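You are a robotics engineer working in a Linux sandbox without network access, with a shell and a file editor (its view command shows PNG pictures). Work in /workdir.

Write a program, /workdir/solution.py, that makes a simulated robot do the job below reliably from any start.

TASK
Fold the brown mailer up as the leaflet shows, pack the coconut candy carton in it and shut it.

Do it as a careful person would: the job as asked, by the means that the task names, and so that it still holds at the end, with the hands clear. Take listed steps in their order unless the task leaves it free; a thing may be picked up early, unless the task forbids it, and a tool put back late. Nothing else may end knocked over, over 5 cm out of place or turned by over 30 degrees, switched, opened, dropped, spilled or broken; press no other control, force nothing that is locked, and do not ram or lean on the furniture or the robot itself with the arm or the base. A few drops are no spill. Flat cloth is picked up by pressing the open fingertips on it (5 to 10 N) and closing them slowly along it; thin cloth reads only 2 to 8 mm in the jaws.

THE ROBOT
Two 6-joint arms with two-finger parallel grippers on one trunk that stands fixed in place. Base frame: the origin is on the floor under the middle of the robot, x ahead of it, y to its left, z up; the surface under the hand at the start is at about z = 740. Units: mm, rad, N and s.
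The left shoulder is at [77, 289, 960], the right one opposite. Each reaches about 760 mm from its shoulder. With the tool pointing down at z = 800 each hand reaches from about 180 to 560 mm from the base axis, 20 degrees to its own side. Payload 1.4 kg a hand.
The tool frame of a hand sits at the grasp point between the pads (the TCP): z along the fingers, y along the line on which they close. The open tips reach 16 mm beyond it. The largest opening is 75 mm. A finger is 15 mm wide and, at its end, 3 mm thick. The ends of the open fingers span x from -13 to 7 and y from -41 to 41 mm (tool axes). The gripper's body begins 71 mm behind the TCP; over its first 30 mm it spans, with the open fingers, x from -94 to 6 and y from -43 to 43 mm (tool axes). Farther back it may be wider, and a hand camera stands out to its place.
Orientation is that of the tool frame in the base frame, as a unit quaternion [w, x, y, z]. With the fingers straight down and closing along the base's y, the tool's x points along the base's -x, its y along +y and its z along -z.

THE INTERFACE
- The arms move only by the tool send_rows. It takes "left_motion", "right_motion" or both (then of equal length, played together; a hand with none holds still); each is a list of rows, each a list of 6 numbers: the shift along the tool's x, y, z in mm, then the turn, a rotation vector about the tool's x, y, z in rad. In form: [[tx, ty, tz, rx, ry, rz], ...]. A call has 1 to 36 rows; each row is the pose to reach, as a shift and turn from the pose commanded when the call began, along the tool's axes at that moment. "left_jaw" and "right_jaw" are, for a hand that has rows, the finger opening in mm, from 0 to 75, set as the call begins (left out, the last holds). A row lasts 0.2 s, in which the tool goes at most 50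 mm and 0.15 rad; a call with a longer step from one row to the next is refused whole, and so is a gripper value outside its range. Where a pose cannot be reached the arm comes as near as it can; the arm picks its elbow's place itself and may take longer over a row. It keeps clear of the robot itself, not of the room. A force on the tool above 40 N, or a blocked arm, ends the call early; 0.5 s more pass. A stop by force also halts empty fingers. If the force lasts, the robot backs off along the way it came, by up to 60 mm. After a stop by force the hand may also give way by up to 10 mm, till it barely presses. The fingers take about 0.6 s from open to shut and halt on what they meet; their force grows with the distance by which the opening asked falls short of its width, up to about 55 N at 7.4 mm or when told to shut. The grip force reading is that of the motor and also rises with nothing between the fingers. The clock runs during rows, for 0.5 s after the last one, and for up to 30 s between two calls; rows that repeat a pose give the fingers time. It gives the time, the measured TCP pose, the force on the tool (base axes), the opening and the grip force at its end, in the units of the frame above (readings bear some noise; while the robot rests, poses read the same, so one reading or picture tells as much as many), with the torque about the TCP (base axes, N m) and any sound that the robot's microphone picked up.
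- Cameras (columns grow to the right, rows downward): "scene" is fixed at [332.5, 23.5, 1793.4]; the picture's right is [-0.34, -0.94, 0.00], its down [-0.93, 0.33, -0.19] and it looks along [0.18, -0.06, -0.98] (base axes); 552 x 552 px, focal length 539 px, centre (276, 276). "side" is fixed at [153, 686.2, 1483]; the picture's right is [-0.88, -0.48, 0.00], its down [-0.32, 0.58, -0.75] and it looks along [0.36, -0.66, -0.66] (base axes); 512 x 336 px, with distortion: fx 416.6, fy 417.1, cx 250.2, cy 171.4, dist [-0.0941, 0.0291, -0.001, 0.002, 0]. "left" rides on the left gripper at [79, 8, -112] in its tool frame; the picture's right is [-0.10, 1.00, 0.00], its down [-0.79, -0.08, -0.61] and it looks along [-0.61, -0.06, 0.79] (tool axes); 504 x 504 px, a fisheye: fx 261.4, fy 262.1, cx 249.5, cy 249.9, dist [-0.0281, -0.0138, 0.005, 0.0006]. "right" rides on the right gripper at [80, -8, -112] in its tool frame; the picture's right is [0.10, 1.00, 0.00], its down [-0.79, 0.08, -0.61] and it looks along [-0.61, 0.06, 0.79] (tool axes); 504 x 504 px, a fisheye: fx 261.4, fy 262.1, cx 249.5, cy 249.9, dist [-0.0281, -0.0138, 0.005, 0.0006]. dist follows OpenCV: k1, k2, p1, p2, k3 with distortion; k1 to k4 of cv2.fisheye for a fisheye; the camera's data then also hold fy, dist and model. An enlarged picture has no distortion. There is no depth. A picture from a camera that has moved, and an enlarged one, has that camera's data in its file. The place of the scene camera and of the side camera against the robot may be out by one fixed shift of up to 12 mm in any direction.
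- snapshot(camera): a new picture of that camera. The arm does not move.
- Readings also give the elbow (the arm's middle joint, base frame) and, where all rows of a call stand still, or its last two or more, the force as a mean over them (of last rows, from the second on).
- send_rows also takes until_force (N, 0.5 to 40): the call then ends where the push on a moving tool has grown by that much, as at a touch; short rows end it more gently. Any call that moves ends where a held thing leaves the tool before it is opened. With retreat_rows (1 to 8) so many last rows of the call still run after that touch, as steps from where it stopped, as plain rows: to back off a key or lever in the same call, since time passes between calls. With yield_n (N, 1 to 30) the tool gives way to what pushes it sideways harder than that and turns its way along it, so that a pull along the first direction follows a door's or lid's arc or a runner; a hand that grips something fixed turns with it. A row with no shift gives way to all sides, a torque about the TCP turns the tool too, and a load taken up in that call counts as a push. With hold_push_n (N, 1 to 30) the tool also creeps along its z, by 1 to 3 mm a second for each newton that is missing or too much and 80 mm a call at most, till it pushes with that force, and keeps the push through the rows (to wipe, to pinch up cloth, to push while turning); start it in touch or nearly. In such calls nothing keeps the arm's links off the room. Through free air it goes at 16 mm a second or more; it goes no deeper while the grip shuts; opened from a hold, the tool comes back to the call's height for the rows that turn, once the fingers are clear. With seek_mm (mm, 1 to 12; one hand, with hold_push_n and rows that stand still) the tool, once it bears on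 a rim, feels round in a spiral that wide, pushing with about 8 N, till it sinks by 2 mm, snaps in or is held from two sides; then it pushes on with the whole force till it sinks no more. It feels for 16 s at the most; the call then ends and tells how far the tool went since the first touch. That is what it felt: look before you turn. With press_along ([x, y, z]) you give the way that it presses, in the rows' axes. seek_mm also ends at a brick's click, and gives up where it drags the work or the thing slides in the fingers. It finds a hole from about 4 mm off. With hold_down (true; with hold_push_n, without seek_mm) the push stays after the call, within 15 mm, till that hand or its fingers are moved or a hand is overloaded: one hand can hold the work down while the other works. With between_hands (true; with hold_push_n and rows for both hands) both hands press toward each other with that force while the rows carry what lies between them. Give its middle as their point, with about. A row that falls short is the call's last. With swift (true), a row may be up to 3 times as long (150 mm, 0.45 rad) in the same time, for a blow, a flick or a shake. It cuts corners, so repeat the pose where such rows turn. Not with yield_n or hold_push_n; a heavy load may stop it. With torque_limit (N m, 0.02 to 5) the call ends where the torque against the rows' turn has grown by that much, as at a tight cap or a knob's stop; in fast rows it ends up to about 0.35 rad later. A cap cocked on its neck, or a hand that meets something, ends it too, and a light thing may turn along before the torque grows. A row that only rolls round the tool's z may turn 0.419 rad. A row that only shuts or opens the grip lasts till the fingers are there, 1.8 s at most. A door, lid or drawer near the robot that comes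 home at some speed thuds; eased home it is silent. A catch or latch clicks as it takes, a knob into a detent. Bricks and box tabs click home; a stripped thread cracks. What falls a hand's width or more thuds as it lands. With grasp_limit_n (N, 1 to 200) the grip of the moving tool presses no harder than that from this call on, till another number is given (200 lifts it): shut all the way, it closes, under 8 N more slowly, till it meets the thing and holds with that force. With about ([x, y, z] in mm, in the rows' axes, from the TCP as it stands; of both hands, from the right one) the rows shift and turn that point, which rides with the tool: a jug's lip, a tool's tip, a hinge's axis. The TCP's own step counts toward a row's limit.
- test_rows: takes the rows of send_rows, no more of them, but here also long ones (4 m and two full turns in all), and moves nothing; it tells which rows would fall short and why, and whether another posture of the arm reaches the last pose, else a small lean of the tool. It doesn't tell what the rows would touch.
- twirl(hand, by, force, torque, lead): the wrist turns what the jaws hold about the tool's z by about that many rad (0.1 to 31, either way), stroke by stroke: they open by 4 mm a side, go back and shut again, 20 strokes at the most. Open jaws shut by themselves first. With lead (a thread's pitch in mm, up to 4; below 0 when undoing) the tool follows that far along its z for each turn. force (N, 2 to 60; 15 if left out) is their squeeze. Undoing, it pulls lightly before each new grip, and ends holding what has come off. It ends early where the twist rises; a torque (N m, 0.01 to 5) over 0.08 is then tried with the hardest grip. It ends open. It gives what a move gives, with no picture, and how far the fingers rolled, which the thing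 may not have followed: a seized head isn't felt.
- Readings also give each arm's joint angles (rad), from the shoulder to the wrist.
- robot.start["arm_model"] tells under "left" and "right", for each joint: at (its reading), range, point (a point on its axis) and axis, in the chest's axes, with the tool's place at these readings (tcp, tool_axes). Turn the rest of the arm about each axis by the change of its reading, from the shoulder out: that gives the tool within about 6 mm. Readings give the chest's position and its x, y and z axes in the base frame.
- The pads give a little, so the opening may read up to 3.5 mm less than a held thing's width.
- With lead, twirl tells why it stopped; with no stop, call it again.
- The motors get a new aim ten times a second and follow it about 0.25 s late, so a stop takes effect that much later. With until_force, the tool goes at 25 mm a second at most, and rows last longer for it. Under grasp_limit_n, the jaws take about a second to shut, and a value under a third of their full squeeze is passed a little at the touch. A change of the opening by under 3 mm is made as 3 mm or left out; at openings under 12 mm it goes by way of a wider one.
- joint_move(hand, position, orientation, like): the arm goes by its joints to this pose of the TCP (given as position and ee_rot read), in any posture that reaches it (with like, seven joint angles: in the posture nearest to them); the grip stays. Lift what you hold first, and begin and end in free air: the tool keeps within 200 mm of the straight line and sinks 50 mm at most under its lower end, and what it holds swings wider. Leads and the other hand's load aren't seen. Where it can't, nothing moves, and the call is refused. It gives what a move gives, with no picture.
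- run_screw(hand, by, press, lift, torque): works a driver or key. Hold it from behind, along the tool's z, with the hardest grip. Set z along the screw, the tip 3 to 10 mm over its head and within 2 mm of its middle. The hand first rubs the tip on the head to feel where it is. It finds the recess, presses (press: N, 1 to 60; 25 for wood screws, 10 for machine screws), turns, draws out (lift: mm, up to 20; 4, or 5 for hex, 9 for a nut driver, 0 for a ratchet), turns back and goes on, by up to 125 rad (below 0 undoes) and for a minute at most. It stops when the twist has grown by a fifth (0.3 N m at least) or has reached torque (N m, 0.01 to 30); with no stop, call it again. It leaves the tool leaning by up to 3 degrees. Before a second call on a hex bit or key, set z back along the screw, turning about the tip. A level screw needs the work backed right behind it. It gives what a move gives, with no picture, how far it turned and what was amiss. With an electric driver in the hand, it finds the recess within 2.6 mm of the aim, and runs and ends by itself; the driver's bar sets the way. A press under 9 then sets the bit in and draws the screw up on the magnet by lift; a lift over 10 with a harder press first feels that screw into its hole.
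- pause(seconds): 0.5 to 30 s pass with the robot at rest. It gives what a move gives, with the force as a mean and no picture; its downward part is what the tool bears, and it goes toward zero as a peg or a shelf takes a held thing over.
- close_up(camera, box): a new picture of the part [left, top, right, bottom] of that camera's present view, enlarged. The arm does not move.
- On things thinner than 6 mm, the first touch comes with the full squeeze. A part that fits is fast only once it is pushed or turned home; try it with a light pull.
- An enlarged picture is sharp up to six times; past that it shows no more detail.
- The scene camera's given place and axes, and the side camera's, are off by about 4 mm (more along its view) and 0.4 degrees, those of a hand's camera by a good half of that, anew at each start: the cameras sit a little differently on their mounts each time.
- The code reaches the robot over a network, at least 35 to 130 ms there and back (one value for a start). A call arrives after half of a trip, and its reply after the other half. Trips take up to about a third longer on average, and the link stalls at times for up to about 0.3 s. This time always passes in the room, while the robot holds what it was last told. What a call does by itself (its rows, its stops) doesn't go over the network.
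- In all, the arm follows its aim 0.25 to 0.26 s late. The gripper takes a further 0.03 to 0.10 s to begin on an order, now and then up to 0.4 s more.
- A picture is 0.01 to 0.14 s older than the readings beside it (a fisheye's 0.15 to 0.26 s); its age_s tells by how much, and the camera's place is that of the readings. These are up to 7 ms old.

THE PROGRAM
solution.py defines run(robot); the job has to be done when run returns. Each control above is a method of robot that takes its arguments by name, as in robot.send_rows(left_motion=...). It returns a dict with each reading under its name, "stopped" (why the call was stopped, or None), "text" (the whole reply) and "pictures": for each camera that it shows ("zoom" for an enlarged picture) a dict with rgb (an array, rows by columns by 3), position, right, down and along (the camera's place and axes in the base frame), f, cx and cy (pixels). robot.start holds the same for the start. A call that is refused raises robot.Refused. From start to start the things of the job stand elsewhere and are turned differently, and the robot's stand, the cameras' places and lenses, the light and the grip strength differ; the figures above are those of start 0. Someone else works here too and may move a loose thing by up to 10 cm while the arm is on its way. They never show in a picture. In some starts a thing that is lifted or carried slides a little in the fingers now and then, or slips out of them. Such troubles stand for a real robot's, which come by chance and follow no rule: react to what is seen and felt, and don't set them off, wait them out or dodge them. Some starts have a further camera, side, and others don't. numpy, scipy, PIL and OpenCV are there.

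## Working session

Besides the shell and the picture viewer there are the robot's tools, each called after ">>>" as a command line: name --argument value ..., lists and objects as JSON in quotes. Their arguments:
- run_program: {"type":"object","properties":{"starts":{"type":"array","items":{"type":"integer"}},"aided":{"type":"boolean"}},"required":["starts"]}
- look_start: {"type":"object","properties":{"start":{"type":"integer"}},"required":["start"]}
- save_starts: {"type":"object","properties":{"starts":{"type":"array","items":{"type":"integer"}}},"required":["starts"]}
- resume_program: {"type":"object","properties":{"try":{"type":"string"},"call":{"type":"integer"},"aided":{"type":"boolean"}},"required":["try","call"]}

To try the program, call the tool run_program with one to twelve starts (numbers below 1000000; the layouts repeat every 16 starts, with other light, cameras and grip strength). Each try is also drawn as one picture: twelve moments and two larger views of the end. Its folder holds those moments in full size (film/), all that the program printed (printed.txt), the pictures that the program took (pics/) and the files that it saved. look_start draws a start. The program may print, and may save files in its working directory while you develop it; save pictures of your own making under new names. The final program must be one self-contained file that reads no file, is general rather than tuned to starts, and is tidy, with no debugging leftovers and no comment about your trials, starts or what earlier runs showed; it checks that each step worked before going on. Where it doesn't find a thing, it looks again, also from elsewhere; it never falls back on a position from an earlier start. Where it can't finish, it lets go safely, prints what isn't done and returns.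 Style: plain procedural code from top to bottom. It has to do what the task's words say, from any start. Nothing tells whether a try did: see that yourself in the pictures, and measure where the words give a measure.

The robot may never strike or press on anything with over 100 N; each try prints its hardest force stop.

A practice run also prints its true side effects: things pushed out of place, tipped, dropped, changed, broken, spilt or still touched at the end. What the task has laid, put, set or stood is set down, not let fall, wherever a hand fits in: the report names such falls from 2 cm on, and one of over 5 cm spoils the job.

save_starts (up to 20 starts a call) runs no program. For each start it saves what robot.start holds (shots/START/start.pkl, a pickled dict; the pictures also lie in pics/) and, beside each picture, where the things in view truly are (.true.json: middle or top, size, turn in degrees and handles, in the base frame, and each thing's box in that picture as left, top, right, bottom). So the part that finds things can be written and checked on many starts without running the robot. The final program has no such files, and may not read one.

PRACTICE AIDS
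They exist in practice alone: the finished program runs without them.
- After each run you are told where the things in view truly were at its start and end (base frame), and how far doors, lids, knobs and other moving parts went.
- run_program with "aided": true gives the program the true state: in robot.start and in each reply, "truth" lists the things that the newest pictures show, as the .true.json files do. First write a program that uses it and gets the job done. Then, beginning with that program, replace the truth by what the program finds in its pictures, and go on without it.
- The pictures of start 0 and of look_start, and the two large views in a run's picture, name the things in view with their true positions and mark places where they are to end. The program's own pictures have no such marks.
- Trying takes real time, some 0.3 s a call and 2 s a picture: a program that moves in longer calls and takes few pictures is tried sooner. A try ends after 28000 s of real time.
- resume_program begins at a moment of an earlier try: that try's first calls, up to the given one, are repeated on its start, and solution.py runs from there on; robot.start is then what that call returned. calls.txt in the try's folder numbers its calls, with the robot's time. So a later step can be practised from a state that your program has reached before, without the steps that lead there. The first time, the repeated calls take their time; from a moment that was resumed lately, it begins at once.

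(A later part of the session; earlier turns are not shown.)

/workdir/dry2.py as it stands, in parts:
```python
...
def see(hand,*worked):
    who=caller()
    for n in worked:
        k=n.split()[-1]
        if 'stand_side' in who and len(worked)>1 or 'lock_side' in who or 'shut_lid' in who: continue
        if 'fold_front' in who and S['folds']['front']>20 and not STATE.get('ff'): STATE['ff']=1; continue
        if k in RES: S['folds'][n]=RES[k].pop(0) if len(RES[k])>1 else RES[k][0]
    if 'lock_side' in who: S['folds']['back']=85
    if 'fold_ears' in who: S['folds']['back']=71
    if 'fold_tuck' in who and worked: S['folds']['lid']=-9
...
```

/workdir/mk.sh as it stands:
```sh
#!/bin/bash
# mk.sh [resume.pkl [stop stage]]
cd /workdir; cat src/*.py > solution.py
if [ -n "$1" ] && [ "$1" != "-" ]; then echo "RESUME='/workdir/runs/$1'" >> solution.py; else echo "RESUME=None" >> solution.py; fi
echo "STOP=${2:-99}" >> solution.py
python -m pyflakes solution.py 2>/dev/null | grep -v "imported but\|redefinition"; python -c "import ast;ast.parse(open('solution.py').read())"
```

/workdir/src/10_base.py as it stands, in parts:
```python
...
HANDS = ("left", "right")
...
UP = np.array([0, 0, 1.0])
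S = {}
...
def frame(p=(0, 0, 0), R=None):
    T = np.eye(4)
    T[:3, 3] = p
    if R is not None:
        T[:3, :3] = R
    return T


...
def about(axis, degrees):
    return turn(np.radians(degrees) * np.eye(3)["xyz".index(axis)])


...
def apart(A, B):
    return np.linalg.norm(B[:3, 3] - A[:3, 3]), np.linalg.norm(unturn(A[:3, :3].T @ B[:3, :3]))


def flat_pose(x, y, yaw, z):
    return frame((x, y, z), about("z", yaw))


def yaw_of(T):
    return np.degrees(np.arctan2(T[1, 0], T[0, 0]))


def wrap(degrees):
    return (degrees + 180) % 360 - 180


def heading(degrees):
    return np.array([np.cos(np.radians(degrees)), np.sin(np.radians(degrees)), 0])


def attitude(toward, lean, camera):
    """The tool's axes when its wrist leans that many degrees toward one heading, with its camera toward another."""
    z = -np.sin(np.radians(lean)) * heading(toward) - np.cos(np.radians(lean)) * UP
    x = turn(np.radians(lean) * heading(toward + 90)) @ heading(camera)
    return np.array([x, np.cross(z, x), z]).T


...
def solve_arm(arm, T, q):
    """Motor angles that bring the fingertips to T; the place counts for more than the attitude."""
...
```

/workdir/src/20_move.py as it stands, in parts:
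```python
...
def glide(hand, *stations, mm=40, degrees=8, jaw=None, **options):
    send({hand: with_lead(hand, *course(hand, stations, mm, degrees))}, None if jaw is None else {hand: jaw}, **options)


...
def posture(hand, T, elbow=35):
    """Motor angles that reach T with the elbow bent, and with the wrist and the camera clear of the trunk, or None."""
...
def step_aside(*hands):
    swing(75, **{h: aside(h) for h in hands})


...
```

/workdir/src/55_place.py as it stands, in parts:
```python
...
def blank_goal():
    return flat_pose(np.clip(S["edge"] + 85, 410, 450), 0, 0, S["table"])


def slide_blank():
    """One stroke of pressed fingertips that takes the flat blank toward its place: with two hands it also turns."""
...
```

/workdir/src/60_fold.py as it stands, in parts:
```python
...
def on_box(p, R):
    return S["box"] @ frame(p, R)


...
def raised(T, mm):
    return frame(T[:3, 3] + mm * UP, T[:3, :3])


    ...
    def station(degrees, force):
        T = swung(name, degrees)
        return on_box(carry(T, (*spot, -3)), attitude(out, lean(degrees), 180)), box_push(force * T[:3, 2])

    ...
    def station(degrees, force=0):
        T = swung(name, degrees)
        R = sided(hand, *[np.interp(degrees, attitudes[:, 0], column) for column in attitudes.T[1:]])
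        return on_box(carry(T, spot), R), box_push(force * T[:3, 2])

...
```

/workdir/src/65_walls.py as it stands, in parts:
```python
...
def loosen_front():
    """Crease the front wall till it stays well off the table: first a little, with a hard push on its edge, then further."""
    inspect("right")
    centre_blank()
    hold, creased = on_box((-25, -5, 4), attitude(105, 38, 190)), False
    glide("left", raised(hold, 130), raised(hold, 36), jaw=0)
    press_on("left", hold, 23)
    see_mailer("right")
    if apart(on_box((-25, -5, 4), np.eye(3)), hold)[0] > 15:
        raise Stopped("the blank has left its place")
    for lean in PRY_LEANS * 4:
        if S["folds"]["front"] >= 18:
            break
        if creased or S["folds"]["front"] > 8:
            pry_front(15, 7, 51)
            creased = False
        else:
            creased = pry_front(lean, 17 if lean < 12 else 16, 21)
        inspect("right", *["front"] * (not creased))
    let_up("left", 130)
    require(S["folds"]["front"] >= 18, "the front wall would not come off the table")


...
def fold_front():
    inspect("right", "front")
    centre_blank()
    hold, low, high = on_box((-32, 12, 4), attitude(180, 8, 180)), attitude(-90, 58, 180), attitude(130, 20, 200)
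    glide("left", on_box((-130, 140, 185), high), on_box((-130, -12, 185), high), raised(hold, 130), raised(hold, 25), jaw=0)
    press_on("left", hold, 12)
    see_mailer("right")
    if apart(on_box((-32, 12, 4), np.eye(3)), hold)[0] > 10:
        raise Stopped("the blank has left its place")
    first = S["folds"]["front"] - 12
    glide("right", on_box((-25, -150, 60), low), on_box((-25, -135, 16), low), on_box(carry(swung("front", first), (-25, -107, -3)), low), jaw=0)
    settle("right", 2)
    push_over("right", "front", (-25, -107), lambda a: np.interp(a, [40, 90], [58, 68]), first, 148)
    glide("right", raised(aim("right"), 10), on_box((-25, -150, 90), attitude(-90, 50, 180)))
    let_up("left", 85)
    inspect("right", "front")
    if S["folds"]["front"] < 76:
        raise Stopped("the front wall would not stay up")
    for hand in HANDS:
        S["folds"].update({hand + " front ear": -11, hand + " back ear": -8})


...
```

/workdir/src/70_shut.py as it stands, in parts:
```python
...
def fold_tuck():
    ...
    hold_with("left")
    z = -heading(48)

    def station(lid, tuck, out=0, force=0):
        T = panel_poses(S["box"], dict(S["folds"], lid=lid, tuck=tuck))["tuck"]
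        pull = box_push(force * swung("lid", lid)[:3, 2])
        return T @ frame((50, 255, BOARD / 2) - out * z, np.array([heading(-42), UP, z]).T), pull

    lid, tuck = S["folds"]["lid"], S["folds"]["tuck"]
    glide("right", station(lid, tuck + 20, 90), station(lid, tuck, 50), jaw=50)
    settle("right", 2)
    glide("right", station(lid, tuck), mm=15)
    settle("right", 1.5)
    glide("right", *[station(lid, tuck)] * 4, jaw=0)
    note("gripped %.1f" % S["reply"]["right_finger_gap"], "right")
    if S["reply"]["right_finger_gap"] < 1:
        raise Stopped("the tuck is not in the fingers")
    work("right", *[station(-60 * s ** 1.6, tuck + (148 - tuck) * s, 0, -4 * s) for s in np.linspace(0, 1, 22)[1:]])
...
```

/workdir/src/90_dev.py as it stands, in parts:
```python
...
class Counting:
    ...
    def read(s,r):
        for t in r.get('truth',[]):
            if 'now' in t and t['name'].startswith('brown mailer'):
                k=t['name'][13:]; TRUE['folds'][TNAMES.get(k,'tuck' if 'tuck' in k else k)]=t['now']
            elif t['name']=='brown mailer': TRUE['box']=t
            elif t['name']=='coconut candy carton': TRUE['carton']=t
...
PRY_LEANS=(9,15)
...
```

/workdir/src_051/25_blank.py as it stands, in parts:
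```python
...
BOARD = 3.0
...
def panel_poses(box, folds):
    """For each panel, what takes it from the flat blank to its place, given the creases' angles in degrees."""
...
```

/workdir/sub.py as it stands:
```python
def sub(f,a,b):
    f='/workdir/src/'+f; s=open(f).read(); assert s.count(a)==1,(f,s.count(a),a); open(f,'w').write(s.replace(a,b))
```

```bash
cd /workdir && cat src/30_see.py src/35_find.py
```

```text
# ---------------------------------------------------------------- pictures

def camera_pose(picture):
    axes = np.array([picture["right"], picture["down"], picture["along"]]).T
    return frame(picture["position"], Rotation.from_matrix(axes).as_matrix())


def project(picture, T, points):
    """Pixels (column, row) of points, for a camera at pose T."""
    d = (points - T[:3, 3]) @ T[:3, :3]
    if picture.get("model") == "fisheye":
        r = np.hypot(d[..., 0], d[..., 1]) + 1e-9
        a, k = np.arctan2(r, d[..., 2]), picture["dist"]
        s = a * (1 + a ** 2 * (k[0] + a ** 2 * (k[1] + a ** 2 * (k[2] + a ** 2 * k[3])))) / r
        x, y = d[..., 0] * s, d[..., 1] * s
    else:
        z = np.maximum(d[..., 2], 1e-3)
        x, y = d[..., 0] / z, d[..., 1] / z
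        if picture.get("model") == "radial":
            k1, k2, p1, p2, k3 = picture["dist"]
            r2 = np.minimum(x * x + y * y, 2.0)
            s = 1 + r2 * (k1 + r2 * (k2 + r2 * k3))
            x, y = x * s + 2 * p1 * x * y + p2 * (r2 + 2 * x * x), y * s + p1 * (r2 + 2 * y * y) + 2 * p2 * x * y
    return np.stack([picture["cx"] + picture["f"] * x, picture["cy"] + picture.get("fy", picture["f"]) * y], -1) - 0.5


HAND_BALLS = np.array([(x, y, -96, 33) for x in (-70, -18) for y in (-20, 20)] + [(-44, 0, z, 40) for z in (-135, -170, -205)])
FINGER_BALLS = np.array([(0, 2, -4, 8), (-4, 3, -14, 12), (-11, 4, -27, 17), (-22, 5, -44, 24), (-35, 6, -62, 30)])
CAMERA_BALLS = np.array([(80, 0, -128, 24), (55, 0, -142, 14), (30, 0, -153, 14), (5, 0, -164, 14)])


def arm_balls(hand, T, own):
    """Balls (x, y, z, radius) that cover a hand at T; unless its own camera asks, also the arm and that camera."""
    fingers = FINGER_BALLS + (0, S["reply"][hand + "_finger_gap"] / 2, 0, 0)
    balls = np.vstack([HAND_BALLS, fingers, fingers * (1, -1, 1, 1)] + [CAMERA_BALLS] * (not own))
    balls = np.c_[carry(T, balls[:, :3]), balls[:, 3]]
    if own:
        return balls
    joints = chain(S["arm"][hand], angles(hand))[1]
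    return np.vstack([balls] + [np.c_[np.linspace(joints[i], joints[i + 1], n), np.full(n, 48)] for i, n in ((1, 8), (2, 8), (3, 3))])


def behind_arms(picture, points):
    """Which points the robot hides from the picture's camera."""
    eye = picture["pose"][:3, 3]
    far = np.linalg.norm(points - eye, axis=-1)
    rays, hidden = (points - eye) / far[..., None], np.zeros(far.shape, bool)
    for ball in picture["balls"]:
        along = rays @ (ball[:3] - eye)
        hidden |= (along > 0) & (along < far + ball[3]) & (np.sum((ball[:3] - eye) ** 2) - along ** 2 < ball[3] ** 2)
    return hidden


def camera_of(hand):
    arm = S["arm"][hand]
    return tip_pose(arm, angles(hand) - PLAY * S["lead"][hand]) @ arm["camera"]


def placed(picture, camera):
    """The picture with its camera's true pose, and with where the arms were."""
    pose = camera_of(camera) if camera in HANDS else S["scene"] @ camera_pose(picture)
    return dict(picture, pose=pose, balls=np.vstack([arm_balls(h, tip(h), h == camera) for h in HANDS]))


def look(camera):
    if camera in HANDS:
        rest()
    return placed(S["robot"].snapshot(camera=camera)["pictures"][camera], camera)


def look_closer(p, mm):
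    """The scene camera's enlarged picture of what lies within so many mm of a point; None where that is out of its view."""
    whole = S["robot"].start["pictures"]["scene"]
    pose, size = S["scene"] @ camera_pose(whole), np.array(whole["rgb"].shape[1::-1])
    middle, half = project(whole, pose, p), mm * whole["f"] / np.linalg.norm(p - pose[:3, 3])
    low, high = np.clip(middle - half, 0, size), np.clip(middle + half, 0, size)
    if (high - low).min() < half / 2:
        return None
    return placed(S["robot"].close_up(camera="scene", box=[int(v) for v in (*low, *high)])["pictures"]["zoom"], "scene")


def sample(image, pixels):
    return ndimage.map_coordinates(image, [pixels[..., 1], pixels[..., 0]], order=1, mode="nearest")


def redness(picture):
    """Above zero on brown board, below on the green table."""
    rgb = cv2.GaussianBlur(picture["rgb"].astype(np.float32), (0, 0), 0.6)
    return (rgb[..., 0] - rgb[..., 1]) / (rgb.sum(-1) + 30)


def find_edges(picture, red, T, points, outward, reach):
    """Search across projected edges for the step from board to table. Gives where found, the normals, and which."""
    pixels = project(picture, T, points)
    way = project(picture, T, points + np.cross([0, 0, 1], outward)) - pixels
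    normal = np.stack([way[:, 1], -way[:, 0]], 1) / (np.linalg.norm(way, axis=1)[:, None] + 1e-9)
    normal *= np.sign(np.sum(normal * (project(picture, T, points + outward) - pixels), 1))[:, None]
    steps = np.arange(-reach - 3, reach + 3.01, 0.5)
    v = sample(red, pixels[:, None] + normal[:, None] * steps[None, :, None])
    drop = v[:, 2:-6] - v[:, 6:-2]
    best = np.where((v[:, :-8] > 0.02) & (v[:, 8:] < -0.03), drop, 0)
    i, k = np.arange(len(v)), best.argmax(1)
    inside = ((pixels > 3) & (pixels < np.array(red.shape[::-1]) - 4)).all(1)
    found = (best[i, k] > 0.05) & inside & (k > 0) & (k < best.shape[1] - 1)
    k = np.clip(k, 1, best.shape[1] - 2)
    a, b, c = drop[i, k - 1], drop[i, k], drop[i, k + 1]
    at = steps[4:-4][k] + 0.5 * np.clip(0.5 * (a - c) / np.minimum(a - 2 * b + c, -1e-9), -1, 1)
    return pixels + normal * (at[:, None] - 0.33), normal, found


def nudged(T, x):
    return frame(T[:3, 3] + x[:3], turn(x[3:] / 200) @ T[:3, :3])


def fit_camera(picture, T, reaches, trust=0.005):
    """The camera's pose in the frame of the flat blank, from a guess T, and how firmly the picture fixes it."""
    flat, ways = along_edges(OUTLINE, 4)
    outward = np.c_[ways[:, 1], -ways[:, 0], np.zeros(len(ways))]
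    points = np.c_[flat, np.full(len(flat), BOARD / 2)] + 0.45 * outward
    red, x = redness(picture), np.zeros(6)
    for reach in reaches:
        seen, normal, found = find_edges(picture, red, nudged(T, x), points, outward, reach)

        def misses(v):
            across = np.sum((project(picture, nudged(T, v), points[found]) - seen[found]) * normal[found], 1)
            return np.r_[across, v * (0.1 if reach > 10 else trust)]

        fit = least_squares(misses, x, loss="cauchy", f_scale=max(0.5, reach / 5))
        x = fit.x
    good = int(np.sum(np.abs(fit.fun[:-6]) < 0.7))
    if good < 50 or good < 0.75 * found.sum():
        return None
    spread = 0.6 ** 2 * np.linalg.inv(fit.jac.T @ fit.jac) + np.diag([0.35, 0.35, 0.35, 0.3, 0.3, 0.3]) ** 2
    return nudged(T, x), np.linalg.cholesky(np.linalg.inv(spread)).T


FINGERTIPS = np.array([[5.0, -39, 0], [5.0, 39, 0]])


def find_fingertips(pictures, camera):
    """The pixels of the open fingers' tips, which stand dark against whatever the hand has looked at."""
    bright = np.max([cv2.GaussianBlur(p["rgb"].max(-1).astype(np.float32), (0, 0), 0.5) for p in pictures], 0)
    out = []
    for u, v in project(pictures[0], camera, FINGERTIPS):
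        du, dv = np.meshgrid(np.arange(-12, 12, 0.25), np.arange(-12, 14, 0.25))
        patch = sample(bright, np.stack([u + du, v + dv], -1))
        dark = patch < (np.percentile(patch, 3) + np.median(patch[:12])) / 2
        top = int(np.argmax(dark.sum(1) >= 6))
        out.append((u + du[top:top + 8][dark[top:top + 8]].mean(), v + dv[top, 0]))
    return np.array(out)


# ---------------------------------------------------------------- finding the blank, the table's edge and the carton

CARTON = np.array([110.0, 52.0, 32.0])


def from_above(picture, image, middle, half, mm, z):
    """What the picture shows of a level plane, as a square map whose rows follow x; NaN where it shows nothing."""
    steps = np.arange(-half, half + 0.1, mm)
    grid = np.stack(np.broadcast_arrays(middle[0] + steps[:, None], middle[1] + steps, z), -1)
    pixels = project(picture, picture["pose"], grid).astype(np.float32)
    shown = cv2.remap(image, pixels[..., 0], pixels[..., 1], cv2.INTER_LINEAR, borderValue=np.nan)
    return np.where(behind_arms(picture, grid), np.float32(np.nan), shown)


def stencil(polygon, yaw, mm):
    """A polygon, turned, as a map with the origin in its middle."""
    half = int(np.linalg.norm(polygon, axis=1).max() / mm) + 6
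    corners = (polygon @ about("z", yaw)[:2, :2].T / mm + half) * 4 + 1.5
    fine = cv2.fillPoly(np.zeros((8 * half + 4,) * 2, np.float32), [np.round(corners[:, ::-1]).astype(np.int32)], 1)
    return cv2.resize(fine, None, fx=0.25, fy=0.25, interpolation=cv2.INTER_AREA)


def spread(image, weights):
    return cv2.filter2D(image, -1, weights / weights.sum(), borderType=cv2.BORDER_CONSTANT)


def best_place(scores, yaws, middle, half, mm):
    k, i, j = np.unravel_index(np.argmax(scores), np.shape(scores))
    return flat_pose(middle[0] - half + i * mm, middle[1] - half + j * mm, yaws[k], S["table"]), scores[k][i, j]


def find_blank(picture):
    """The flat blank's rough pose: board inside its outline, table all round it."""
    middle, half, mm, yaws = (470, 80), 550, 5, np.arange(-180, 180, 4)
    lit = picture["rgb"].max(-1) > 50
    board = np.nan_to_num(from_above(picture, np.clip(15 * redness(picture), -1, 1) * lit, middle, half, mm, S["table"]))
    scores = []
    for yaw in yaws:
        inside = stencil(OUTLINE - (0, 70), yaw, mm)
        scores.append(spread(board, inside) - spread(board, cv2.dilate(inside, np.ones((7, 7))) - inside))
    T, score = best_place(scores, yaws, middle, half, mm)
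    return T @ frame((0, -70, 0)) if score > 0.7 else None


def find_table_edge(picture):
    """The x at which the green table begins."""
    green = from_above(picture, redness(picture), (400, 0), 400, 4, S["table"]) < -0.04
    width = cv2.morphologyEx(green.astype(np.uint8), cv2.MORPH_OPEN, np.ones((5, 5))).sum(1)
    return 4.0 * np.argmax(width >= 15)


def edge_maps(picture):
    """For twelve directions, how clearly an edge runs that way at each pixel (0 to 1): sharp, and widened for a rough search."""
    if "edges" not in picture:
        image = cv2.GaussianBlur(np.log(picture["rgb"].astype(np.float32) + 15), (0, 0), 0.8)
        gx, gy = (cv2.Sobel(image, -1, *d, scale=1 / 8) for d in ((1, 0), (0, 1)))
        xx, xy, yy = (cv2.GaussianBlur((a * b).sum(-1), (0, 0), 0.6) for a, b in ((gx, gx), (gx, gy), (gy, gy)))
        sharp = []
        for c, s, _ in (heading(15 * k) for k in range(12)):
            across, along = (np.sqrt(np.abs(v)) for v in (xx * s * s - 2 * xy * c * s + yy * c * c, xx * c * c + 2 * xy * c * s + yy * s * s))
            sharp.append(across / (across + along + 0.07))
        picture["edges"] = np.array([sharp, [cv2.GaussianBlur(cv2.dilate(m, np.ones((3, 3))), (0, 0), 1.5) for m in sharp]])
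    return picture["edges"]


def edge_votes(picture, points, ways, rough=False):
    """How well the picture bears out an edge at each point: above zero for, below against, zero where it is out of view."""
    maps = edge_maps(picture)[int(rough)]
    pixels = project(picture, picture["pose"], points)
    way = project(picture, picture["pose"], points + ways) - pixels
    k = np.round(np.arctan2(way[..., 1], way[..., 0]) * 12 / np.pi).astype(int) % 12
    u, v = np.moveaxis(np.round(pixels).astype(int), -1, 0)
    inside = (u >= 0) & (v >= 0) & (u < maps.shape[2]) & (v < maps.shape[1])
    return (maps[k, v * inside, u * inside] - 0.25) * inside * np.minimum(1, 2 * np.linalg.norm(way, axis=-1))


def slide_edges(T, views, mm, step, degrees, rough=False):
    """Shift and turn the pose T till its edges fit best. A view is a picture with the edges that show in it, in T's frame."""
    shifts = np.arange(-mm, mm + 0.01, step)
    shifts = np.stack(np.meshgrid(shifts, shifts, 0), -1).reshape(-1, 1, 3)
    found = []
    for angle in degrees:
        turned = T @ frame(R=about("z", angle))
        votes = sum(edge_votes(picture, carry(turned, points) + shifts, ways @ turned[:3, :3].T, rough).sum(1) for picture, points, ways in views)
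        found.append((votes.max(), angle, frame(turned[:3, 3] + shifts[votes.argmax(), 0], turned[:3, :3])))
    votes, _, T = max(found)
    return T, votes / max(1, sum(len(points) for _, points, _ in views))


def carton_view(picture, T):
    """The carton's edges that show in the picture."""
    eye, points, ways = carry(inverse(T), picture["pose"][:3, 3]), [], []
    middle = CARTON * UP / 2
    for axis in range(3):
        for a, b in ((-1, -1), (-1, 1), (1, -1), (1, 1)):
            corner = np.roll((0, a, b), axis)
            if np.any(corner * (eye - middle - corner * CARTON / 2) > 0):
                for s in np.arange(3 - CARTON[axis] / 2, CARTON[axis] / 2 - 2, 5):
                    points.append(middle + corner * CARTON / 2 + s * np.eye(3)[axis])
                    ways.append(np.eye(3)[axis])
    shown = ~behind_arms(picture, carry(T, points))
    return picture, np.array(points)[shown], np.array(ways)[shown]


def fit_carton(picture, T):
    for mm, step, degrees, rough in ((30, 3, range(-12, 13, 4), True), (4, 1, range(-4, 5), False)):
        T, votes = slide_edges(T, [carton_view(picture, T)], mm, step, degrees, rough)
    return T, votes


def find_carton(picture, middle, half):
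    """Look for a rectangle like the carton's top that is brighter than what lies beyond each side, then fit its edges."""
    mm, yaws, (a, b), scores = 3, np.arange(0, 180, 6), CARTON[:2] / 2, []
    image = np.where(picture["rgb"].max(-1) > 20, np.log(picture["rgb"].min(-1).astype(np.float32) + 20), np.float32(np.nan))
    bright = from_above(picture, image, middle, half, mm, S["table"] + CARTON[2])
    seen, bright = np.isfinite(bright).astype(np.float32), np.nan_to_num(bright)
    too_far = np.abs(middle[0] + np.arange(-half, half + 0.1, mm)[:, None] - 490) > 290

    def mean(yaw, x0, x1, y0, y1):
        weights = stencil(np.array([(x0, y0), (x1, y0), (x1, y1), (x0, y1)]), yaw, mm)
        share = spread(seen, weights)
        return np.where(share > 0.4, spread(bright, weights) / (share + 1e-3), np.nan)

    for yaw in yaws:
        face = mean(yaw, -a, a, -b, b)
        steps = [face - mean(yaw, *strip) for s in (-1, 1) for strip in ((s * a, s * (a + 15), -b, b), (-a, a, s * b, s * (b + 15)))]
        scores.append(np.nan_to_num(np.min(steps, 0) + np.mean(steps, 0) - 3 * np.maximum(0, np.log(150) - face)) * ~too_far)
    T, score = best_place(scores, yaws, middle, half, mm)
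    T, votes = fit_carton(picture, T)
    note("carton score %.2f %.2f" % (score, votes))
    return T if score > 0.4 and votes > 0.23 else None
```

```bash
cd /workdir && cat src/37_mailer.py src/40_calib.py; cat sub.py dev.py | head -60
```

```text
# ---------------------------------------------------------------- finding the partly folded mailer

NAMES = list(PANELS)
SWEEP = {"front": (0, 100), "back": (0, 100), "lid": (-25, 95), "tuck": (0, 115), "ear": (-30, 110), "outer": (0, 92),
         "top": (0, 100), "inner": (0, 110), "wing": (0, 115)}


def make_chart():
    """A map of the flat blank, one cell a millimetre, that holds each cell's panel number, or -1."""
    chart = np.full((600, 600), -1, np.float32)
    for k, name in enumerate(NAMES):
        cv2.fillPoly(chart, [np.round((PANELS[name][3][:, ::-1] + 300) * 16).astype(np.int32)], k, shift=4)
    return chart.astype(int)


CHART = make_chart()


def panel_at(points):
    i, j = np.moveaxis(np.clip(np.round(points[..., :2]) + 300, 0, 599).astype(int), -1, 0)
    return CHART[i, j]


def make_marks():
    """Points along the panels' edges, as rows of panel number, point, direction and whether the edge is its crease."""
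    marks = []
    for k, (parent, corner, out, outline) in enumerate(PANELS.values()):
        points, ways = along_edges(outline, 6)
        beyond = panel_at(points + 1.4 * ways[:, ::-1] * (1, -1))
        for p, way, other in zip(points, ways, beyond):
            if other < 0 or PANELS[NAMES[other]][0] != NAMES[k]:
                marks.append((k, *p, BOARD / 2, *way, 0, parent is not None and abs((p - corner) @ out) < 0.5))
    return np.array(marks)


def make_faces():
    """Points well inside the panels, as rows of panel number and point."""
    grid = np.mgrid[-204:205:12, -108:280:12, :1].reshape(3, -1).T + BOARD / 2 * UP
    inner = cv2.erode((CHART >= 0).astype(np.uint8), np.ones((9, 9)))[tuple((grid[:, :2] + 300).astype(int).T)] > 0
    return np.c_[panel_at(grid), grid][inner]


MARKS, FACES = make_marks(), make_faces()


def posed(poses, rows):
    T = poses[rows[:, 0].astype(int)]
    return np.einsum("nij,nj->ni", T[:, :3, :3], rows[:, 1:4]) + T[:, :3, 3]


def pose_stack(box, folds):
    return np.array(list(panel_poses(box, folds).values()))


def shown_marks(picture, poses, folds):
    """The marks that the picture should show, with their places and directions."""
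    bent = np.array([abs(folds.get(name, 0)) > 25 for name in NAMES])
    marks = MARKS[(MARKS[:, 7] == 0) | bent[MARKS[:, 0].astype(int)]]
    points, eye = posed(poses, marks), picture["pose"][:3, 3]
    eyes = np.einsum("kji,kj->ki", poses[:, :3, :3], eye - poses[:, :3, 3])[:, None]
    rays = (points - eye) @ poses[:, :3, :3]
    share = (BOARD / 2 - eyes[..., 2]) / (rays[..., 2] + 1e-9)
    hit = panel_at(eyes + share[..., None] * rays) == np.arange(len(NAMES))[:, None]
    covered = (hit & (share > 0) & (share < 1 - 2.5 / np.linalg.norm(points - eye, axis=1))).any(0)
    shown = ~covered & ~behind_arms(picture, points)
    marks = marks[shown]
    return marks, points[shown], np.einsum("nij,nj->ni", poses[marks[:, 0].astype(int), :3, :3], marks[:, 4:7])


def mailer_score(pictures, box, folds, rough=False):
    """How well the pictures show this mailer: its edges count for it, table that shows through its faces against it."""
    poses, score, count = pose_stack(box, folds), 0, 1
    for picture in pictures:
        _, points, ways = shown_marks(picture, poses, folds)
        green = sample(picture["green"], project(picture, picture["pose"], posed(poses, FACES)))
        score, count = score + edge_votes(picture, points, ways, rough).sum() - 0.5 * green.sum(), count + len(points)
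    return score, score / count


def slide_mailer(pictures, box, folds, mm, step, degrees):
    poses, views = pose_stack(box, folds), []
    for picture in pictures:
        _, points, ways = shown_marks(picture, poses, folds)
        views.append((picture, carry(inverse(box), points[::2]), ways[::2] @ box[:3, :3]))
    return slide_edges(box, views, mm, step, degrees, True)[0]


def scan_crease(pictures, box, folds, name):
    low, high = SWEEP[name.split()[-1]]
    options = [dict(folds, **{name: a}) for a in np.arange(low, high + 1, 2.5)]
    return max(options, key=lambda f: mailer_score(pictures, box, f, True)[0] - 3 * min(1, abs(f[name] - folds[name]) / 20))


def refine_mailer(pictures, box, folds, names):
    """Draw the model's edges onto the nearest edges of the pictures."""
    def model(x):
        return box @ flat_pose(x[0], x[1], x[2] / 2, 0), dict(folds, **{n: folds[n] + a for n, a in zip(names, x[3:])})

    x = np.zeros(3 + len(names))
    for reach in (6, 4, 2.5):
        poses, targets, steps = pose_stack(*model(x)), [], np.arange(-reach, reach + 0.1, 0.5)
        for picture in pictures:
            marks, points, ways = shown_marks(picture, poses, model(x)[1])
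            pixels = project(picture, picture["pose"], points)
            way = project(picture, picture["pose"], points + ways) - pixels
            normal = way[:, ::-1] * (-1, 1) / (np.linalg.norm(way, axis=1)[:, None] + 1e-9)
            spots = pixels[:, None] + normal[:, None] * steps[:, None]
            k = np.round(np.arctan2(way[:, 1], way[:, 0]) * 12 / np.pi) % 12 + np.zeros((len(steps), 1))
            clear = ndimage.map_coordinates(edge_maps(picture)[0], [k.T, spots[..., 1], spots[..., 0]], order=1)
            best = (clear - 0.15 * (steps / reach) ** 2).argmax(1)
            weight = np.clip(clear.max(1) - 0.2, 0, 0.4) * 2.5 * np.minimum(1, 2 * np.linalg.norm(way, axis=1))
            targets.append((picture, marks, pixels + normal * steps[best, None], normal * weight[:, None]))

        def misses(v):
            poses = pose_stack(*model(v))
            return np.concatenate([np.sum((project(p, p["pose"], posed(poses, marks)) - seen) * normal, 1)
                                   for p, marks, seen, normal in targets] + [0.15 * v])

        x = least_squares(misses, x, loss="cauchy", f_scale=reach / 3, max_nfev=5).x
    return model(x)


def fit_mailer(pictures, box, folds, worked, loose, wide=False):
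    """The mailer's pose and creases from a guess of them; the worked creases may be anywhere, the loose ones a little off."""
    for picture in pictures:
        picture["green"] = ((redness(picture) < -0.05) & (picture["rgb"].max(-1) > 45)).astype(np.float32)
    if wide:
        box = slide_mailer(pictures, box, folds, 120, 5, range(-30, 31, 5))
    for mm, step, degrees in ((21, 3, range(-8, 9, 2)), (6, 2, range(-2, 3))):
        box = slide_mailer(pictures, box, folds, mm, step, degrees)
        for name in worked:
            folds = scan_crease(pictures, box, folds, name)
        box, folds = refine_mailer(pictures, box, folds, loose)
    return box, folds, mailer_score(pictures, box, folds)[1]


def see_mailer(hand, *worked):
    """Find the mailer anew with that hand's camera and the scene camera; the named creases have just been worked on."""
    unseen = S["locked"] | {f"{OTHER[hand]} {wall} ear" for wall in ("front", "back")}
    worked = [*worked] + ["lid" if "back" in S["locked"] else "back"] * (S["folds"]["back"] > 45)
    loose = [n for n in NAMES if n in worked or (n not in unseen and (abs(S["folds"][n]) > 4 or n in ("front", "back", "lid")))]
    for wide in (False, True, True):
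        pictures = [p for p in (look(hand), look_closer(carry(S["box"], (0, 50, 30)), 290)) if p]
        box, folds, fit = fit_mailer(pictures, S["box"], S["folds"], loose if wide else list(dict.fromkeys(worked)), loose, wide)
        record(hand, pictures, worked, loose, box, folds, fit)
        if fit > 0.21:
            S["box"], S["folds"] = box, folds
            return
    raise Stopped("the mailer was not seen")


# ---------------------------------------------------------------- calibration of the arms

ERRORS = np.r_[np.full(6, np.radians(2.0)), np.radians([0.1, 0.15, 0.3]), 3, 3, 3, np.radians([0.7, 0.7, 0.3]),
               3, 2, 3, np.radians([0.5, 0.5, 1.0]), 2, 2, 2, np.radians([0.25, 0.25, 0.25])]
PLAY = np.radians(0.14)


def with_errors(arm, x):
    """The arm as it would be with these errors of its joints, its foot, its hand and its camera's mount."""
    e, foot = x * ERRORS, frame(arm["point"][0])
    return dict(arm, offset=e[:6], sag=e[6:9], foot=foot @ frame(e[9:12], turn(e[12:15])) @ inverse(foot),
                tip=arm["tip"] @ frame(e[15:18], turn(e[18:21])), camera=arm["camera"] @ frame(e[21:24], turn(e[24:27])))


def fit_arms():
    """Fit both arms' errors, and each place where the blank has lain, to the hand cameras' views of it."""
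    plain = {h: make_arm(S["robot"].start, h) for h in HANDS}
    n = len(ERRORS)

    def blank_at(x, k):
        own = x[2 * n + 1 + 3 * k:]
        return S["blanks"][k] @ flat_pose(15 * own[0], 15 * own[1], 4 * own[2], 2 * x[2 * n])

    def misses_of(hand, x):
        arm, out = with_errors(plain[hand], x[:n] if hand == "left" else x[n:2 * n]), []
        blanks = [inverse(blank_at(x, k)) for k in range(len(S["blanks"]))]
        for k, q, T, weight in S["views"][hand]:
            C = blanks[k] @ tip_pose(arm, q) @ arm["camera"]
            out.append(weight @ np.r_[C[:3, 3] - T[:3, 3], 200 * unturn(C[:3, :3] @ T[:3, :3].T)])
        picture, pixels = S["tips"][hand]
        out.append((project(picture, arm["camera"], FINGERTIPS) - pixels).ravel() / 0.5)
        return np.concatenate(out)

    fit = least_squares(lambda x: np.concatenate([misses_of(h, x) for h in HANDS] + [x]),
                        np.zeros(2 * n + 1 + 3 * len(S["blanks"])), loss="soft_l1", f_scale=2.5, max_nfev=15)
    for i, hand in enumerate(HANDS):
        S["arm"][hand] = with_errors(plain[hand], fit.x[i * n:(i + 1) * n])
    S["box"] = blank_at(fit.x, len(S["blanks"]) - 1)
    S["table"] = S["box"][2, 3]
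    note("calibrated %.2f" % np.sqrt(np.mean(fit.fun ** 2)), [len(v) for v in S["views"].values()], S["box"][:3, 3], round(yaw_of(S["box"]), 1), fit.x[:2 * n])
    return np.median(np.abs(fit.fun)) < 1.5


def viewpoints(hand, count):
    """A tour of postures, as varied as those of the work, from which the hand's camera sees much of the blank."""
    chance, found, picture = np.random.default_rng(len(S["blanks"])), [], S["robot"].start["pictures"][hand]
    outline = carry(S["box"], np.insert(along_edges(OUTLINE, 20)[0], 2, BOARD, 1))
    for _ in range(3000):
        p = chance.uniform((290, -90, 75), (min(S["edge"] + 290, 530), 270, 150)) * (1, SIDE[hand], 1) + S["table"] * UP
        toward = toward_shoulder(hand, p)
        T = frame(p, attitude(toward + chance.uniform(-75, 75), chance.uniform(0, 60), toward + chance.uniform(-105, 105)))
        view = {"pose": T @ S["arm"][hand]["camera"], "balls": arm_balls(hand, T, True)}
        seen = (np.abs(project(picture, view["pose"], outline) - 250) < 240).all(1) & ~behind_arms(view, outline)
        q = posture(hand, T) if seen.mean() > 0.45 else None
        found += [] if q is None else [q]
        if len(found) == 4 * count:
            break
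    chosen, tour = [S["aim"][hand]], [S["aim"][hand]]
    for _ in range(min(count, len(found))):
        chosen.append(max(found, key=lambda q: min(np.linalg.norm(q - c) for c in chosen)))
    while len(tour) < len(chosen):
        tour.append(min((q for q in chosen if not any(q is t for t in tour)), key=lambda q: np.abs(q - tour[-1]).max()))
    return tour[1:]


def view_blank(hand, count):
    """Look at the flat blank from that many postures, and keep where the camera was in each."""
    pictures, views = [], []
    for q in viewpoints(hand, count):
        swing(**{hand: q})
        pictures.append(look(hand))
        fitted = fit_camera(pictures[-1], inverse(S["box"]) @ pictures[-1]["pose"], (30, 20, 12, 6, 3, 3))
        if fitted:
            views.append((len(S["blanks"]), angles(hand) - PLAY * S["lead"][hand], *fitted))
    step_aside(hand)
    S["tips"][hand] = pictures[0], find_fingertips(pictures, S["arm"][hand]["camera"])
    return views


def survey():
    """Find the flat blank with the scene camera; gives that camera's picture of it, and its pose against the blank."""
    for _ in range(3):
        picture = look("scene")
        S["box"] = find_blank(picture)
        if S["box"] is not None:
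            close = look_closer(carry(S["box"], BLANK_MIDDLE), 270)
            fitted = fit_camera(close, inverse(S["box"]) @ close["pose"], (20, 12, 6, 3, 3), 0.05)
            if fitted:
                S.setdefault("edge", find_table_edge(picture))
                return close, fitted[0]
        rest(2)
    raise Failed("the flat mailer was not found")


def calibrate(count):
    """Learn the errors of the arms and of the scene camera from the flat blank, which has to lie still meanwhile."""
    step_aside(*HANDS)
    after = survey()[1]
    for _ in range(3):
        before, blank = after, S["box"]
        views = {h: view_blank(h, count) for h in HANDS}
        picture, after = survey()
        corners = np.insert(OUTLINE, 2, 0, 1)
        moved = np.abs(project(picture, after, corners) - project(picture, before, corners)).max()
        note("moved %.1f" % moved)
        if moved > 4 or min(len(v) for v in views.values()) < count / 2:
            continue
        S["blanks"].append(blank)
        for hand in HANDS:
            S["views"][hand] += views[hand]
        if fit_arms():
            S["scene"] = S["box"] @ after @ inverse(camera_pose(picture))
            return
    raise Failed("the arms could not be calibrated")
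def sub(f,a,b):
    f='/workdir/src/'+f; s=open(f).read(); assert s.count(a)==1,(f,s.count(a),a); open(f,'w').write(s.replace(a,b))
import glob,json,pickle
from PIL import Image
for _f in sorted(glob.glob('/workdir/src/*.py')): exec(compile(open(_f).read(),_f,'exec'))
def start(i): return pickle.load(open(f'/workdir/shots/{i}/start.pkl','rb'))
def loadpic(p):
    c=json.load(open(p+'.json')); c['rgb']=np.array(Image.open(p+'.png').convert('RGB'))
    for k in ('position','right','down','along'): c[k]=np.array(c[k])
    return c
def sheet(ims,n,path='/workdir/v/a.png',size=None):
    if size: ims=[cv2.resize(i,(size,size*i.shape[0]//i.shape[1]),interpolation=cv2.INTER_AREA) for i in ims]
    h=max(i.shape[0] for i in ims);w=max(i.shape[1] for i in ims)
    W=np.zeros((h*((len(ims)+n-1)//n),w*n,3),np.uint8)
    for k,i in enumerate(ims): W[k//n*h:k//n*h+i.shape[0],k%n*w:k%n*w+i.shape[1]]=i
    Image.fromarray(W).save(path)
```

```bash
cd /workdir && cat > t3.py <<'E'
from dry2 import *
import dev
S['box']=flat_pose(440,0,-90,S['table'])
for back in (88,90,92):
  for lid in (-3,0,5):
    F=dict(S['folds'],back=back)
    z=-heading(48)
    def st(lid,tuck,out):
        T = panel_poses(S["box"], dict(F, lid=lid, tuck=tuck))["tuck"]
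        return T @ frame((50, 255, BOARD / 2) - out * z, np.array([heading(-42), UP, z]).T)
    q=posture('right',frame((370,-215,900),attitude(-120,46,-130)))
    r=[]
    for a in ((lid,20,90),(lid,20,70),(lid,35,70),(lid,0,50),(lid,10,50),(lid,0,0),(lid,10,0)):
        q2,m,t=solve_arm(S['arm']['right'],st(*a),q); r.append('%.0f/%.0f'%(m,t)); q=q2
        if back==90 and lid==0: print(a,st(*a)[:3,3],np.degrees(q2).round())
    print(back,lid,r)
print(np.degrees(S['arm']['right']['range']))
E
python t3.py; grep -n "short\|gripped" runs/051_start{10,6,1}/log.txt | tail -20
```

```text
88 -3 ['0/0', '0/0', '0/0', '37/10', '0/0', '0/0', '0/0']
88 0 ['0/0', '0/0', '0/0', '0/0', '0/0', '0/0', '0/0']
88 5 ['0/0', '0/0', '0/0', '0/0', '0/0', '0/0', '0/0']
90 -3 ['0/0', '0/0', '0/0', '0/0', '0/0', '0/0', '0/0']
(0, 20, 90) [ 468.1 -110.2 1001.8] [ 16.  13.  91.  45.  58. -73.]
(0, 20, 70) [473.2 -96.8 987.8] [ 18.  15.  92.  41.  59. -71.]
(0, 35, 70) [455.7 -96.8 978.7] [ 21.   2. 116.  16.  64. -72.]
(0, 0, 50) [499.  -83.5 977.5] [ 17.  42.  49.  75.  53. -70.]
(0, 10, 50) [488.5 -83.5 976.6] [ 18.  27.  74.  55.  56. -70.]
(0, 0, 0) [499.  -50.  940.4] [ 21.  42.  58.  64.  54. -65.]
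(0, 10, 0) [494.9 -50.  940. ] [ 22.  31.  77.  45.  58. -65.]
90 0 ['0/0', '0/0', '0/0', '0/0', '0/0', '0/0', '0/0']
90 5 ['0/0', '0/0', '0/0', '0/0', '0/0', '0/0', '0/0']
92 -3 ['0/0', '0/0', '0/0', '0/0', '0/0', '0/0', '0/0']
92 0 ['0/0', '0/0', '0/0', '0/0', '0/0', '0/0', '0/0']
92 5 ['0/0', '0/0', '0/0', '0/0', '0/0', '0/0', '0/0']
[[-148.  173.]
 [ -88.  118.]
 [   2.  175.]
 [ -88.   88.]
 [   2.  178.]
 [-118.  118.]]
runs/051_start10/log.txt:15:gripped 54.2 r 312,55,10.6 F-1,8,0  442,178,741 -78
runs/051_start10/log.txt:54:  short left 0.2 6.9 [-22.  35.  84.  85.  39. -30.]
runs/051_start10/log.txt:147:gripped 51.1 r 425,-93,15.4 F-1,-3,3  
runs/051_start10/log.txt:154:gripped 2.2 r 50,64,199.3 F-1,5,0  437,-5,742 -91
runs/051_start6/log.txt:11:gripped 51.4 r 293,-156,14.9 F-1,-4,2  319,108,741 -55
runs/051_start6/log.txt:48:  short left 0.3 8.9 [-25.  32.  87.  85.  37. -32.]
runs/051_start6/log.txt:144:gripped 51.4 r 423,-90,14.1 F1,-0,4  
runs/051_start6/log.txt:151:gripped 2.1 r 49,65,197.1 F-2,8,2 lid=-2 
runs/051_start1/log.txt:11:gripped 51.4 r 319,-30,18.0 F-1,-8,2  432,208,741 -57
runs/051_start1/log.txt:57:  short left 0.3 7.8 [-22.  35.  84.  85.  39. -30.]
runs/051_start1/log.txt:154:gripped 51.5 r 426,-45,15.5 F1,0,4  
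runs/051_start1/log.txt:161:gripped 2.1 r 50,64,197.1 F-1,7,1 tuck=1 
```

```bash
cd /workdir && python - <<'E'
from sub import sub
sub('70_shut.py','''    lid, tuck = S["folds"]["lid"], S["folds"]["tuck"]
    glide("right", station(lid, tuck + 20, 90), station(lid, tuck, 50), jaw=50)''','''    lid, tuck = max(S["folds"]["lid"], -3), S["folds"]["tuck"] + 4
    glide("right", station(lid, tuck + 18, 90), station(lid, tuck + 8, 50), jaw=50)''')
sub('60_fold.py','for lean in PRY_LEANS * 4:','for lean in PRY_LEANS * 4:')
s=open('dry2.py').read()
s=s.replace("if 'lock_side' in who: S['folds']['back']=85","if 'lock_side' in who and 'back' not in S['locked']: S['folds']['back']=85")
open('dry2.py','w').write(s)
E
python dry2.py 2>&1 | tail -60
```

```text
## loosen_front [] 0
## fold_back [] 17
25 press_on:31<fold_back:58 2 {'right panel': (4, 'body', 'front')}
26 press_on:33<fold_back:58 6 {'right panel': (-1, 'body', 'front')}
    course:126<fold_back:61   short left 0.2 7.2 [-22.  35.  84.  85.  39. -31.]
38 let_up:38<fold_back:70 7 {'right panel': (-1, 'body', 'front')}
## fold_front [] 39
41 fold_front:79 20 {'left trunk': (176,)}
## fold_ears ['right'] 50
## fold_ears ['left'] 66
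## stand_side ['left'] 84
## stand_side ['right'] 93
97 grip_front:123<hold_with:102 3 {'left panel': (1, 'cam', 'left inner')}
98 grip_front:125<hold_with:102 4 {'left panel': (1, 'cam', 'left inner')}
100 hold_with:107<stand_side:130 2 {'left panel': (1, 'cam', 'left inner')}
## lock_side ['right'] 110
119 roll_side:203<lock_side:146 4 {'arms': (6, 'wrist', 'wrist')}
120 roll_side:205<lock_side:146 8 {'arms': (7, 'wrist', 'wrist')}
121 roll_side:208<lock_side:146 3 {'arms': (10, 'wrist', 'wrist')}
122 roll_side:209<lock_side:146 5 {'arms': (10, 'wrist', 'wrist')}
124 seat_side:217<lock_side:150 11 {'right panel': (3, 'body', 'right wing')}
125 seat_side:219<lock_side:150 8 {'right panel': (2, 'body', 'right wing')}
126 seat_side:221<lock_side:150 5 {'right panel': (2, 'body', 'right wing')}
## lock_side ['left'] 127
128 let_go:228<hold_with:101 6 {'left panel': (1, 'cam', 'left inner')}
140 roll_side:203<lock_side:146 4 {'arms': (9, 'wrist', 'wrist')}
141 roll_side:205<lock_side:146 8 {'arms': (13, 'wrist', 'wrist')}
142 roll_side:208<lock_side:146 3 {'arms': (17, 'wrist', 'wrist')}
143 roll_side:209<lock_side:146 5 {'arms': (17, 'wrist', 'wrist')}
145 seat_side:217<lock_side:150 11 {'left panel': (3, 'body', 'left wing')}
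146 seat_side:219<lock_side:150 8 {'left panel': (1, 'body', 'left wing')}
147 seat_side:221<lock_side:150 5 {'left panel': (1, 'body', 'left wing')}
## pack_carton [] 148
## fold_tuck [] 173
## fold_wing ['right'] 187
## fold_wing ['left'] 194
## shut_lid [] 209
## step_aside ['left', 'right'] 231Traceback (most recent call last):
  File "<stdin>", line 5, in <module>
  File "/workdir/sub.py", line 2, in sub
    f='/workdir/src/'+f; s=open(f).read(); assert s.count(a)==1,(f,s.count(a),a); open(f,'w').write(s.replace(a,b))
                                                  ^^^^^^^^^^^^^
AssertionError: ('/workdir/src/60_fold.py', 0, 'for lean in PRY_LEANS * 4:')
```

```bash
cd /workdir && python - <<'E'
from sub import sub
sub('65_walls.py','''attitude(-90, 58, 180), attitude(130, 20, 200)
    glide("left", on_box((-130, 140, 185), high), on_box((-130, -12, 185), high), raised(hold, 130)''','''attitude(-90, 58, 180), attitude(95, 15, 175)
    glide("left", on_box((-118, 140, 190), high), on_box((-115, -15, 190), high), raised(hold, 130)''')
s=open('dry2.py').read()
s=s.replace("if 'lock_side' in who: S['folds']['back']=85","if 'lock_side' in who and 'back' not in S['locked']: S['folds']['back']=85")
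open('dry2.py','w').write(s)
E
python dry2.py -a 2>&1 | sed -n '/fold_front/,/fold_ears/p;/## fold_tuck/,$p'
```

```text
## fold_front [] 39
45 push_over:95<fold_front:87 18 {'right panel': (0, 'body', 'front')}
46 push_over:104<fold_front:87 1 {'right panel': (0, 'body', 'front')}
47 push_over:107<fold_front:87 5 {'right panel': (4, 'body', 'front')}
## fold_ears ['right'] 50
## fold_tuck [] 173
183 fold_tuck:24 21 {'right panel': (-1, 'body', 'lid')}
184 fold_tuck:28 8 {'right panel': (-1, 'body', 'right wing')}
## fold_wing ['right'] 187
190 fold_wing:58 3 {'right panel': (-1, 'body', 'right wing')}
191 fold_wing:60 3 {'right panel': (0, 'body', 'right wing')}
192 fold_wing:62 4 {'right panel': (0, 'body', 'right wing')}
193 fold_wing:66 6 {'right panel': (0, 'body', 'right wing')}
## fold_wing ['left'] 194
205 fold_wing:58 3 {'left panel': (-1, 'body', 'left wing')}
206 fold_wing:60 3 {'left panel': (0, 'body', 'left wing')}
207 fold_wing:62 4 {'left panel': (0, 'body', 'left wing')}
208 fold_wing:66 6 {'left panel': (0, 'body', 'left wing')}
## shut_lid [] 209
## step_aside ['left', 'right'] 231
```

```bash
cd /workdir && cat > t4.py <<'E'
from dry2 import *
import dev
L=[(446,54,-34,255),(432,208,-57,283),(447,73,-14,293),(446,87,-94,297),(486,28,13,240),(438,118,-105,293),(319,108,-55,207),(473,204,-88,290),(402,228,-104,250),(439,176,-51,250),(442,178,-78,237),(443,19,-85,362),(287,41,-82,198),(409,-20,-125,250),(420,320,-98,285),(438,109,-49,195)]
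_gb=dev.glide_both; last={}
def gb(st,j=None):
    _gb(st,j)
    if len(next(iter(st.values())))>5:
        for h,s in st.items(): last[h]=(s[1][:3,3],s[-4][0][:3,3]*0+s[3+10][0][:3,3])
dev.glide_both=gb
for i,(x,y,yaw,e) in enumerate(L):
    S['box']=flat_pose(x,y,yaw,S['table']); S['edge']=e; out=[]
    print('#',i)
    try:
        for k in range(8):
            step_aside(*HANDS)
            if abs(wrap(yaw_of(S["box"]))) < 5 and apart(S["box"], blank_goal())[0] < 14: break
            last.clear(); slide_blank()
            if len(last)==2:
                a=last['left'][0]-last['right'][0]; b=last['left'][1]-last['right'][1]
                d=np.degrees(np.arctan2(b[1],b[0])-np.arctan2(a[1],a[0]))
                m0=(last['left'][0]+last['right'][0])/2; m1=(last['left'][1]+last['right'][1])/2
                S['box']=frame(m1*(1,1,0))@frame(R=about('z',d))@frame(-m0*(1,1,0))@S['box']
            else:
                a,b=next(iter(last.values())); S['box']=frame((b-a)*(1,1,0))@S['box']
            out.append('%d:%.0f,%.0f,%.0f'%(len(last),*S['box'][:2,3],yaw_of(S['box'])))
    except Failed as e: out.append(str(e))
    print('   ',out)
E
python t4.py 2>&1 | cut -c1-200
```

```text
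# 0
    ['2:410,-0,-0']
# 1
    ['1:351,32,-57', '2:395,2,-12', '2:410,0,0']
# 2
    ['2:410,0,-0']
# 3
    ['1:340,75,-94', '2:357,24,-49', '2:405,0,-4']
# 4
    ['2:410,0,-0']
# 5
    ['1:342,88,-105', '2:349,35,-60', '2:392,2,-15', '2:410,-0,-0']
# 6
    ['2:398,1,-10', '2:410,0,-0']
# 7
    ['1:340,68,-88', '2:362,19,-43', '2:410,0,-0']
# 8
    ['1:342,87,-104', '2:350,34,-59', '2:393,2,-14', '2:410,0,-0']
# 9
    ['1:356,26,-51', '2:403,0,-6', '2:410,0,-0']
# 10
    ['1:342,55,-78', '2:372,11,-33', '2:410,-0,-0']
# 11
    ['2:402,16,-40', '2:447,0,0']
# 12
    ['2:368,14,-37', '2:410,0,-0']
# 13
    ['1:353,110,-125', '2:341,58,-80', '2:370,13,-35', '2:410,0,-0']
# 14
    ['1:341,80,-98', '2:354,28,-53', '2:400,1,-8', '2:410,-0,-0']
# 15
    ['1:357,24,-49', '2:405,0,-4']
```

```bash
cd /workdir && ./mk.sh
```

```text
(no output)
```

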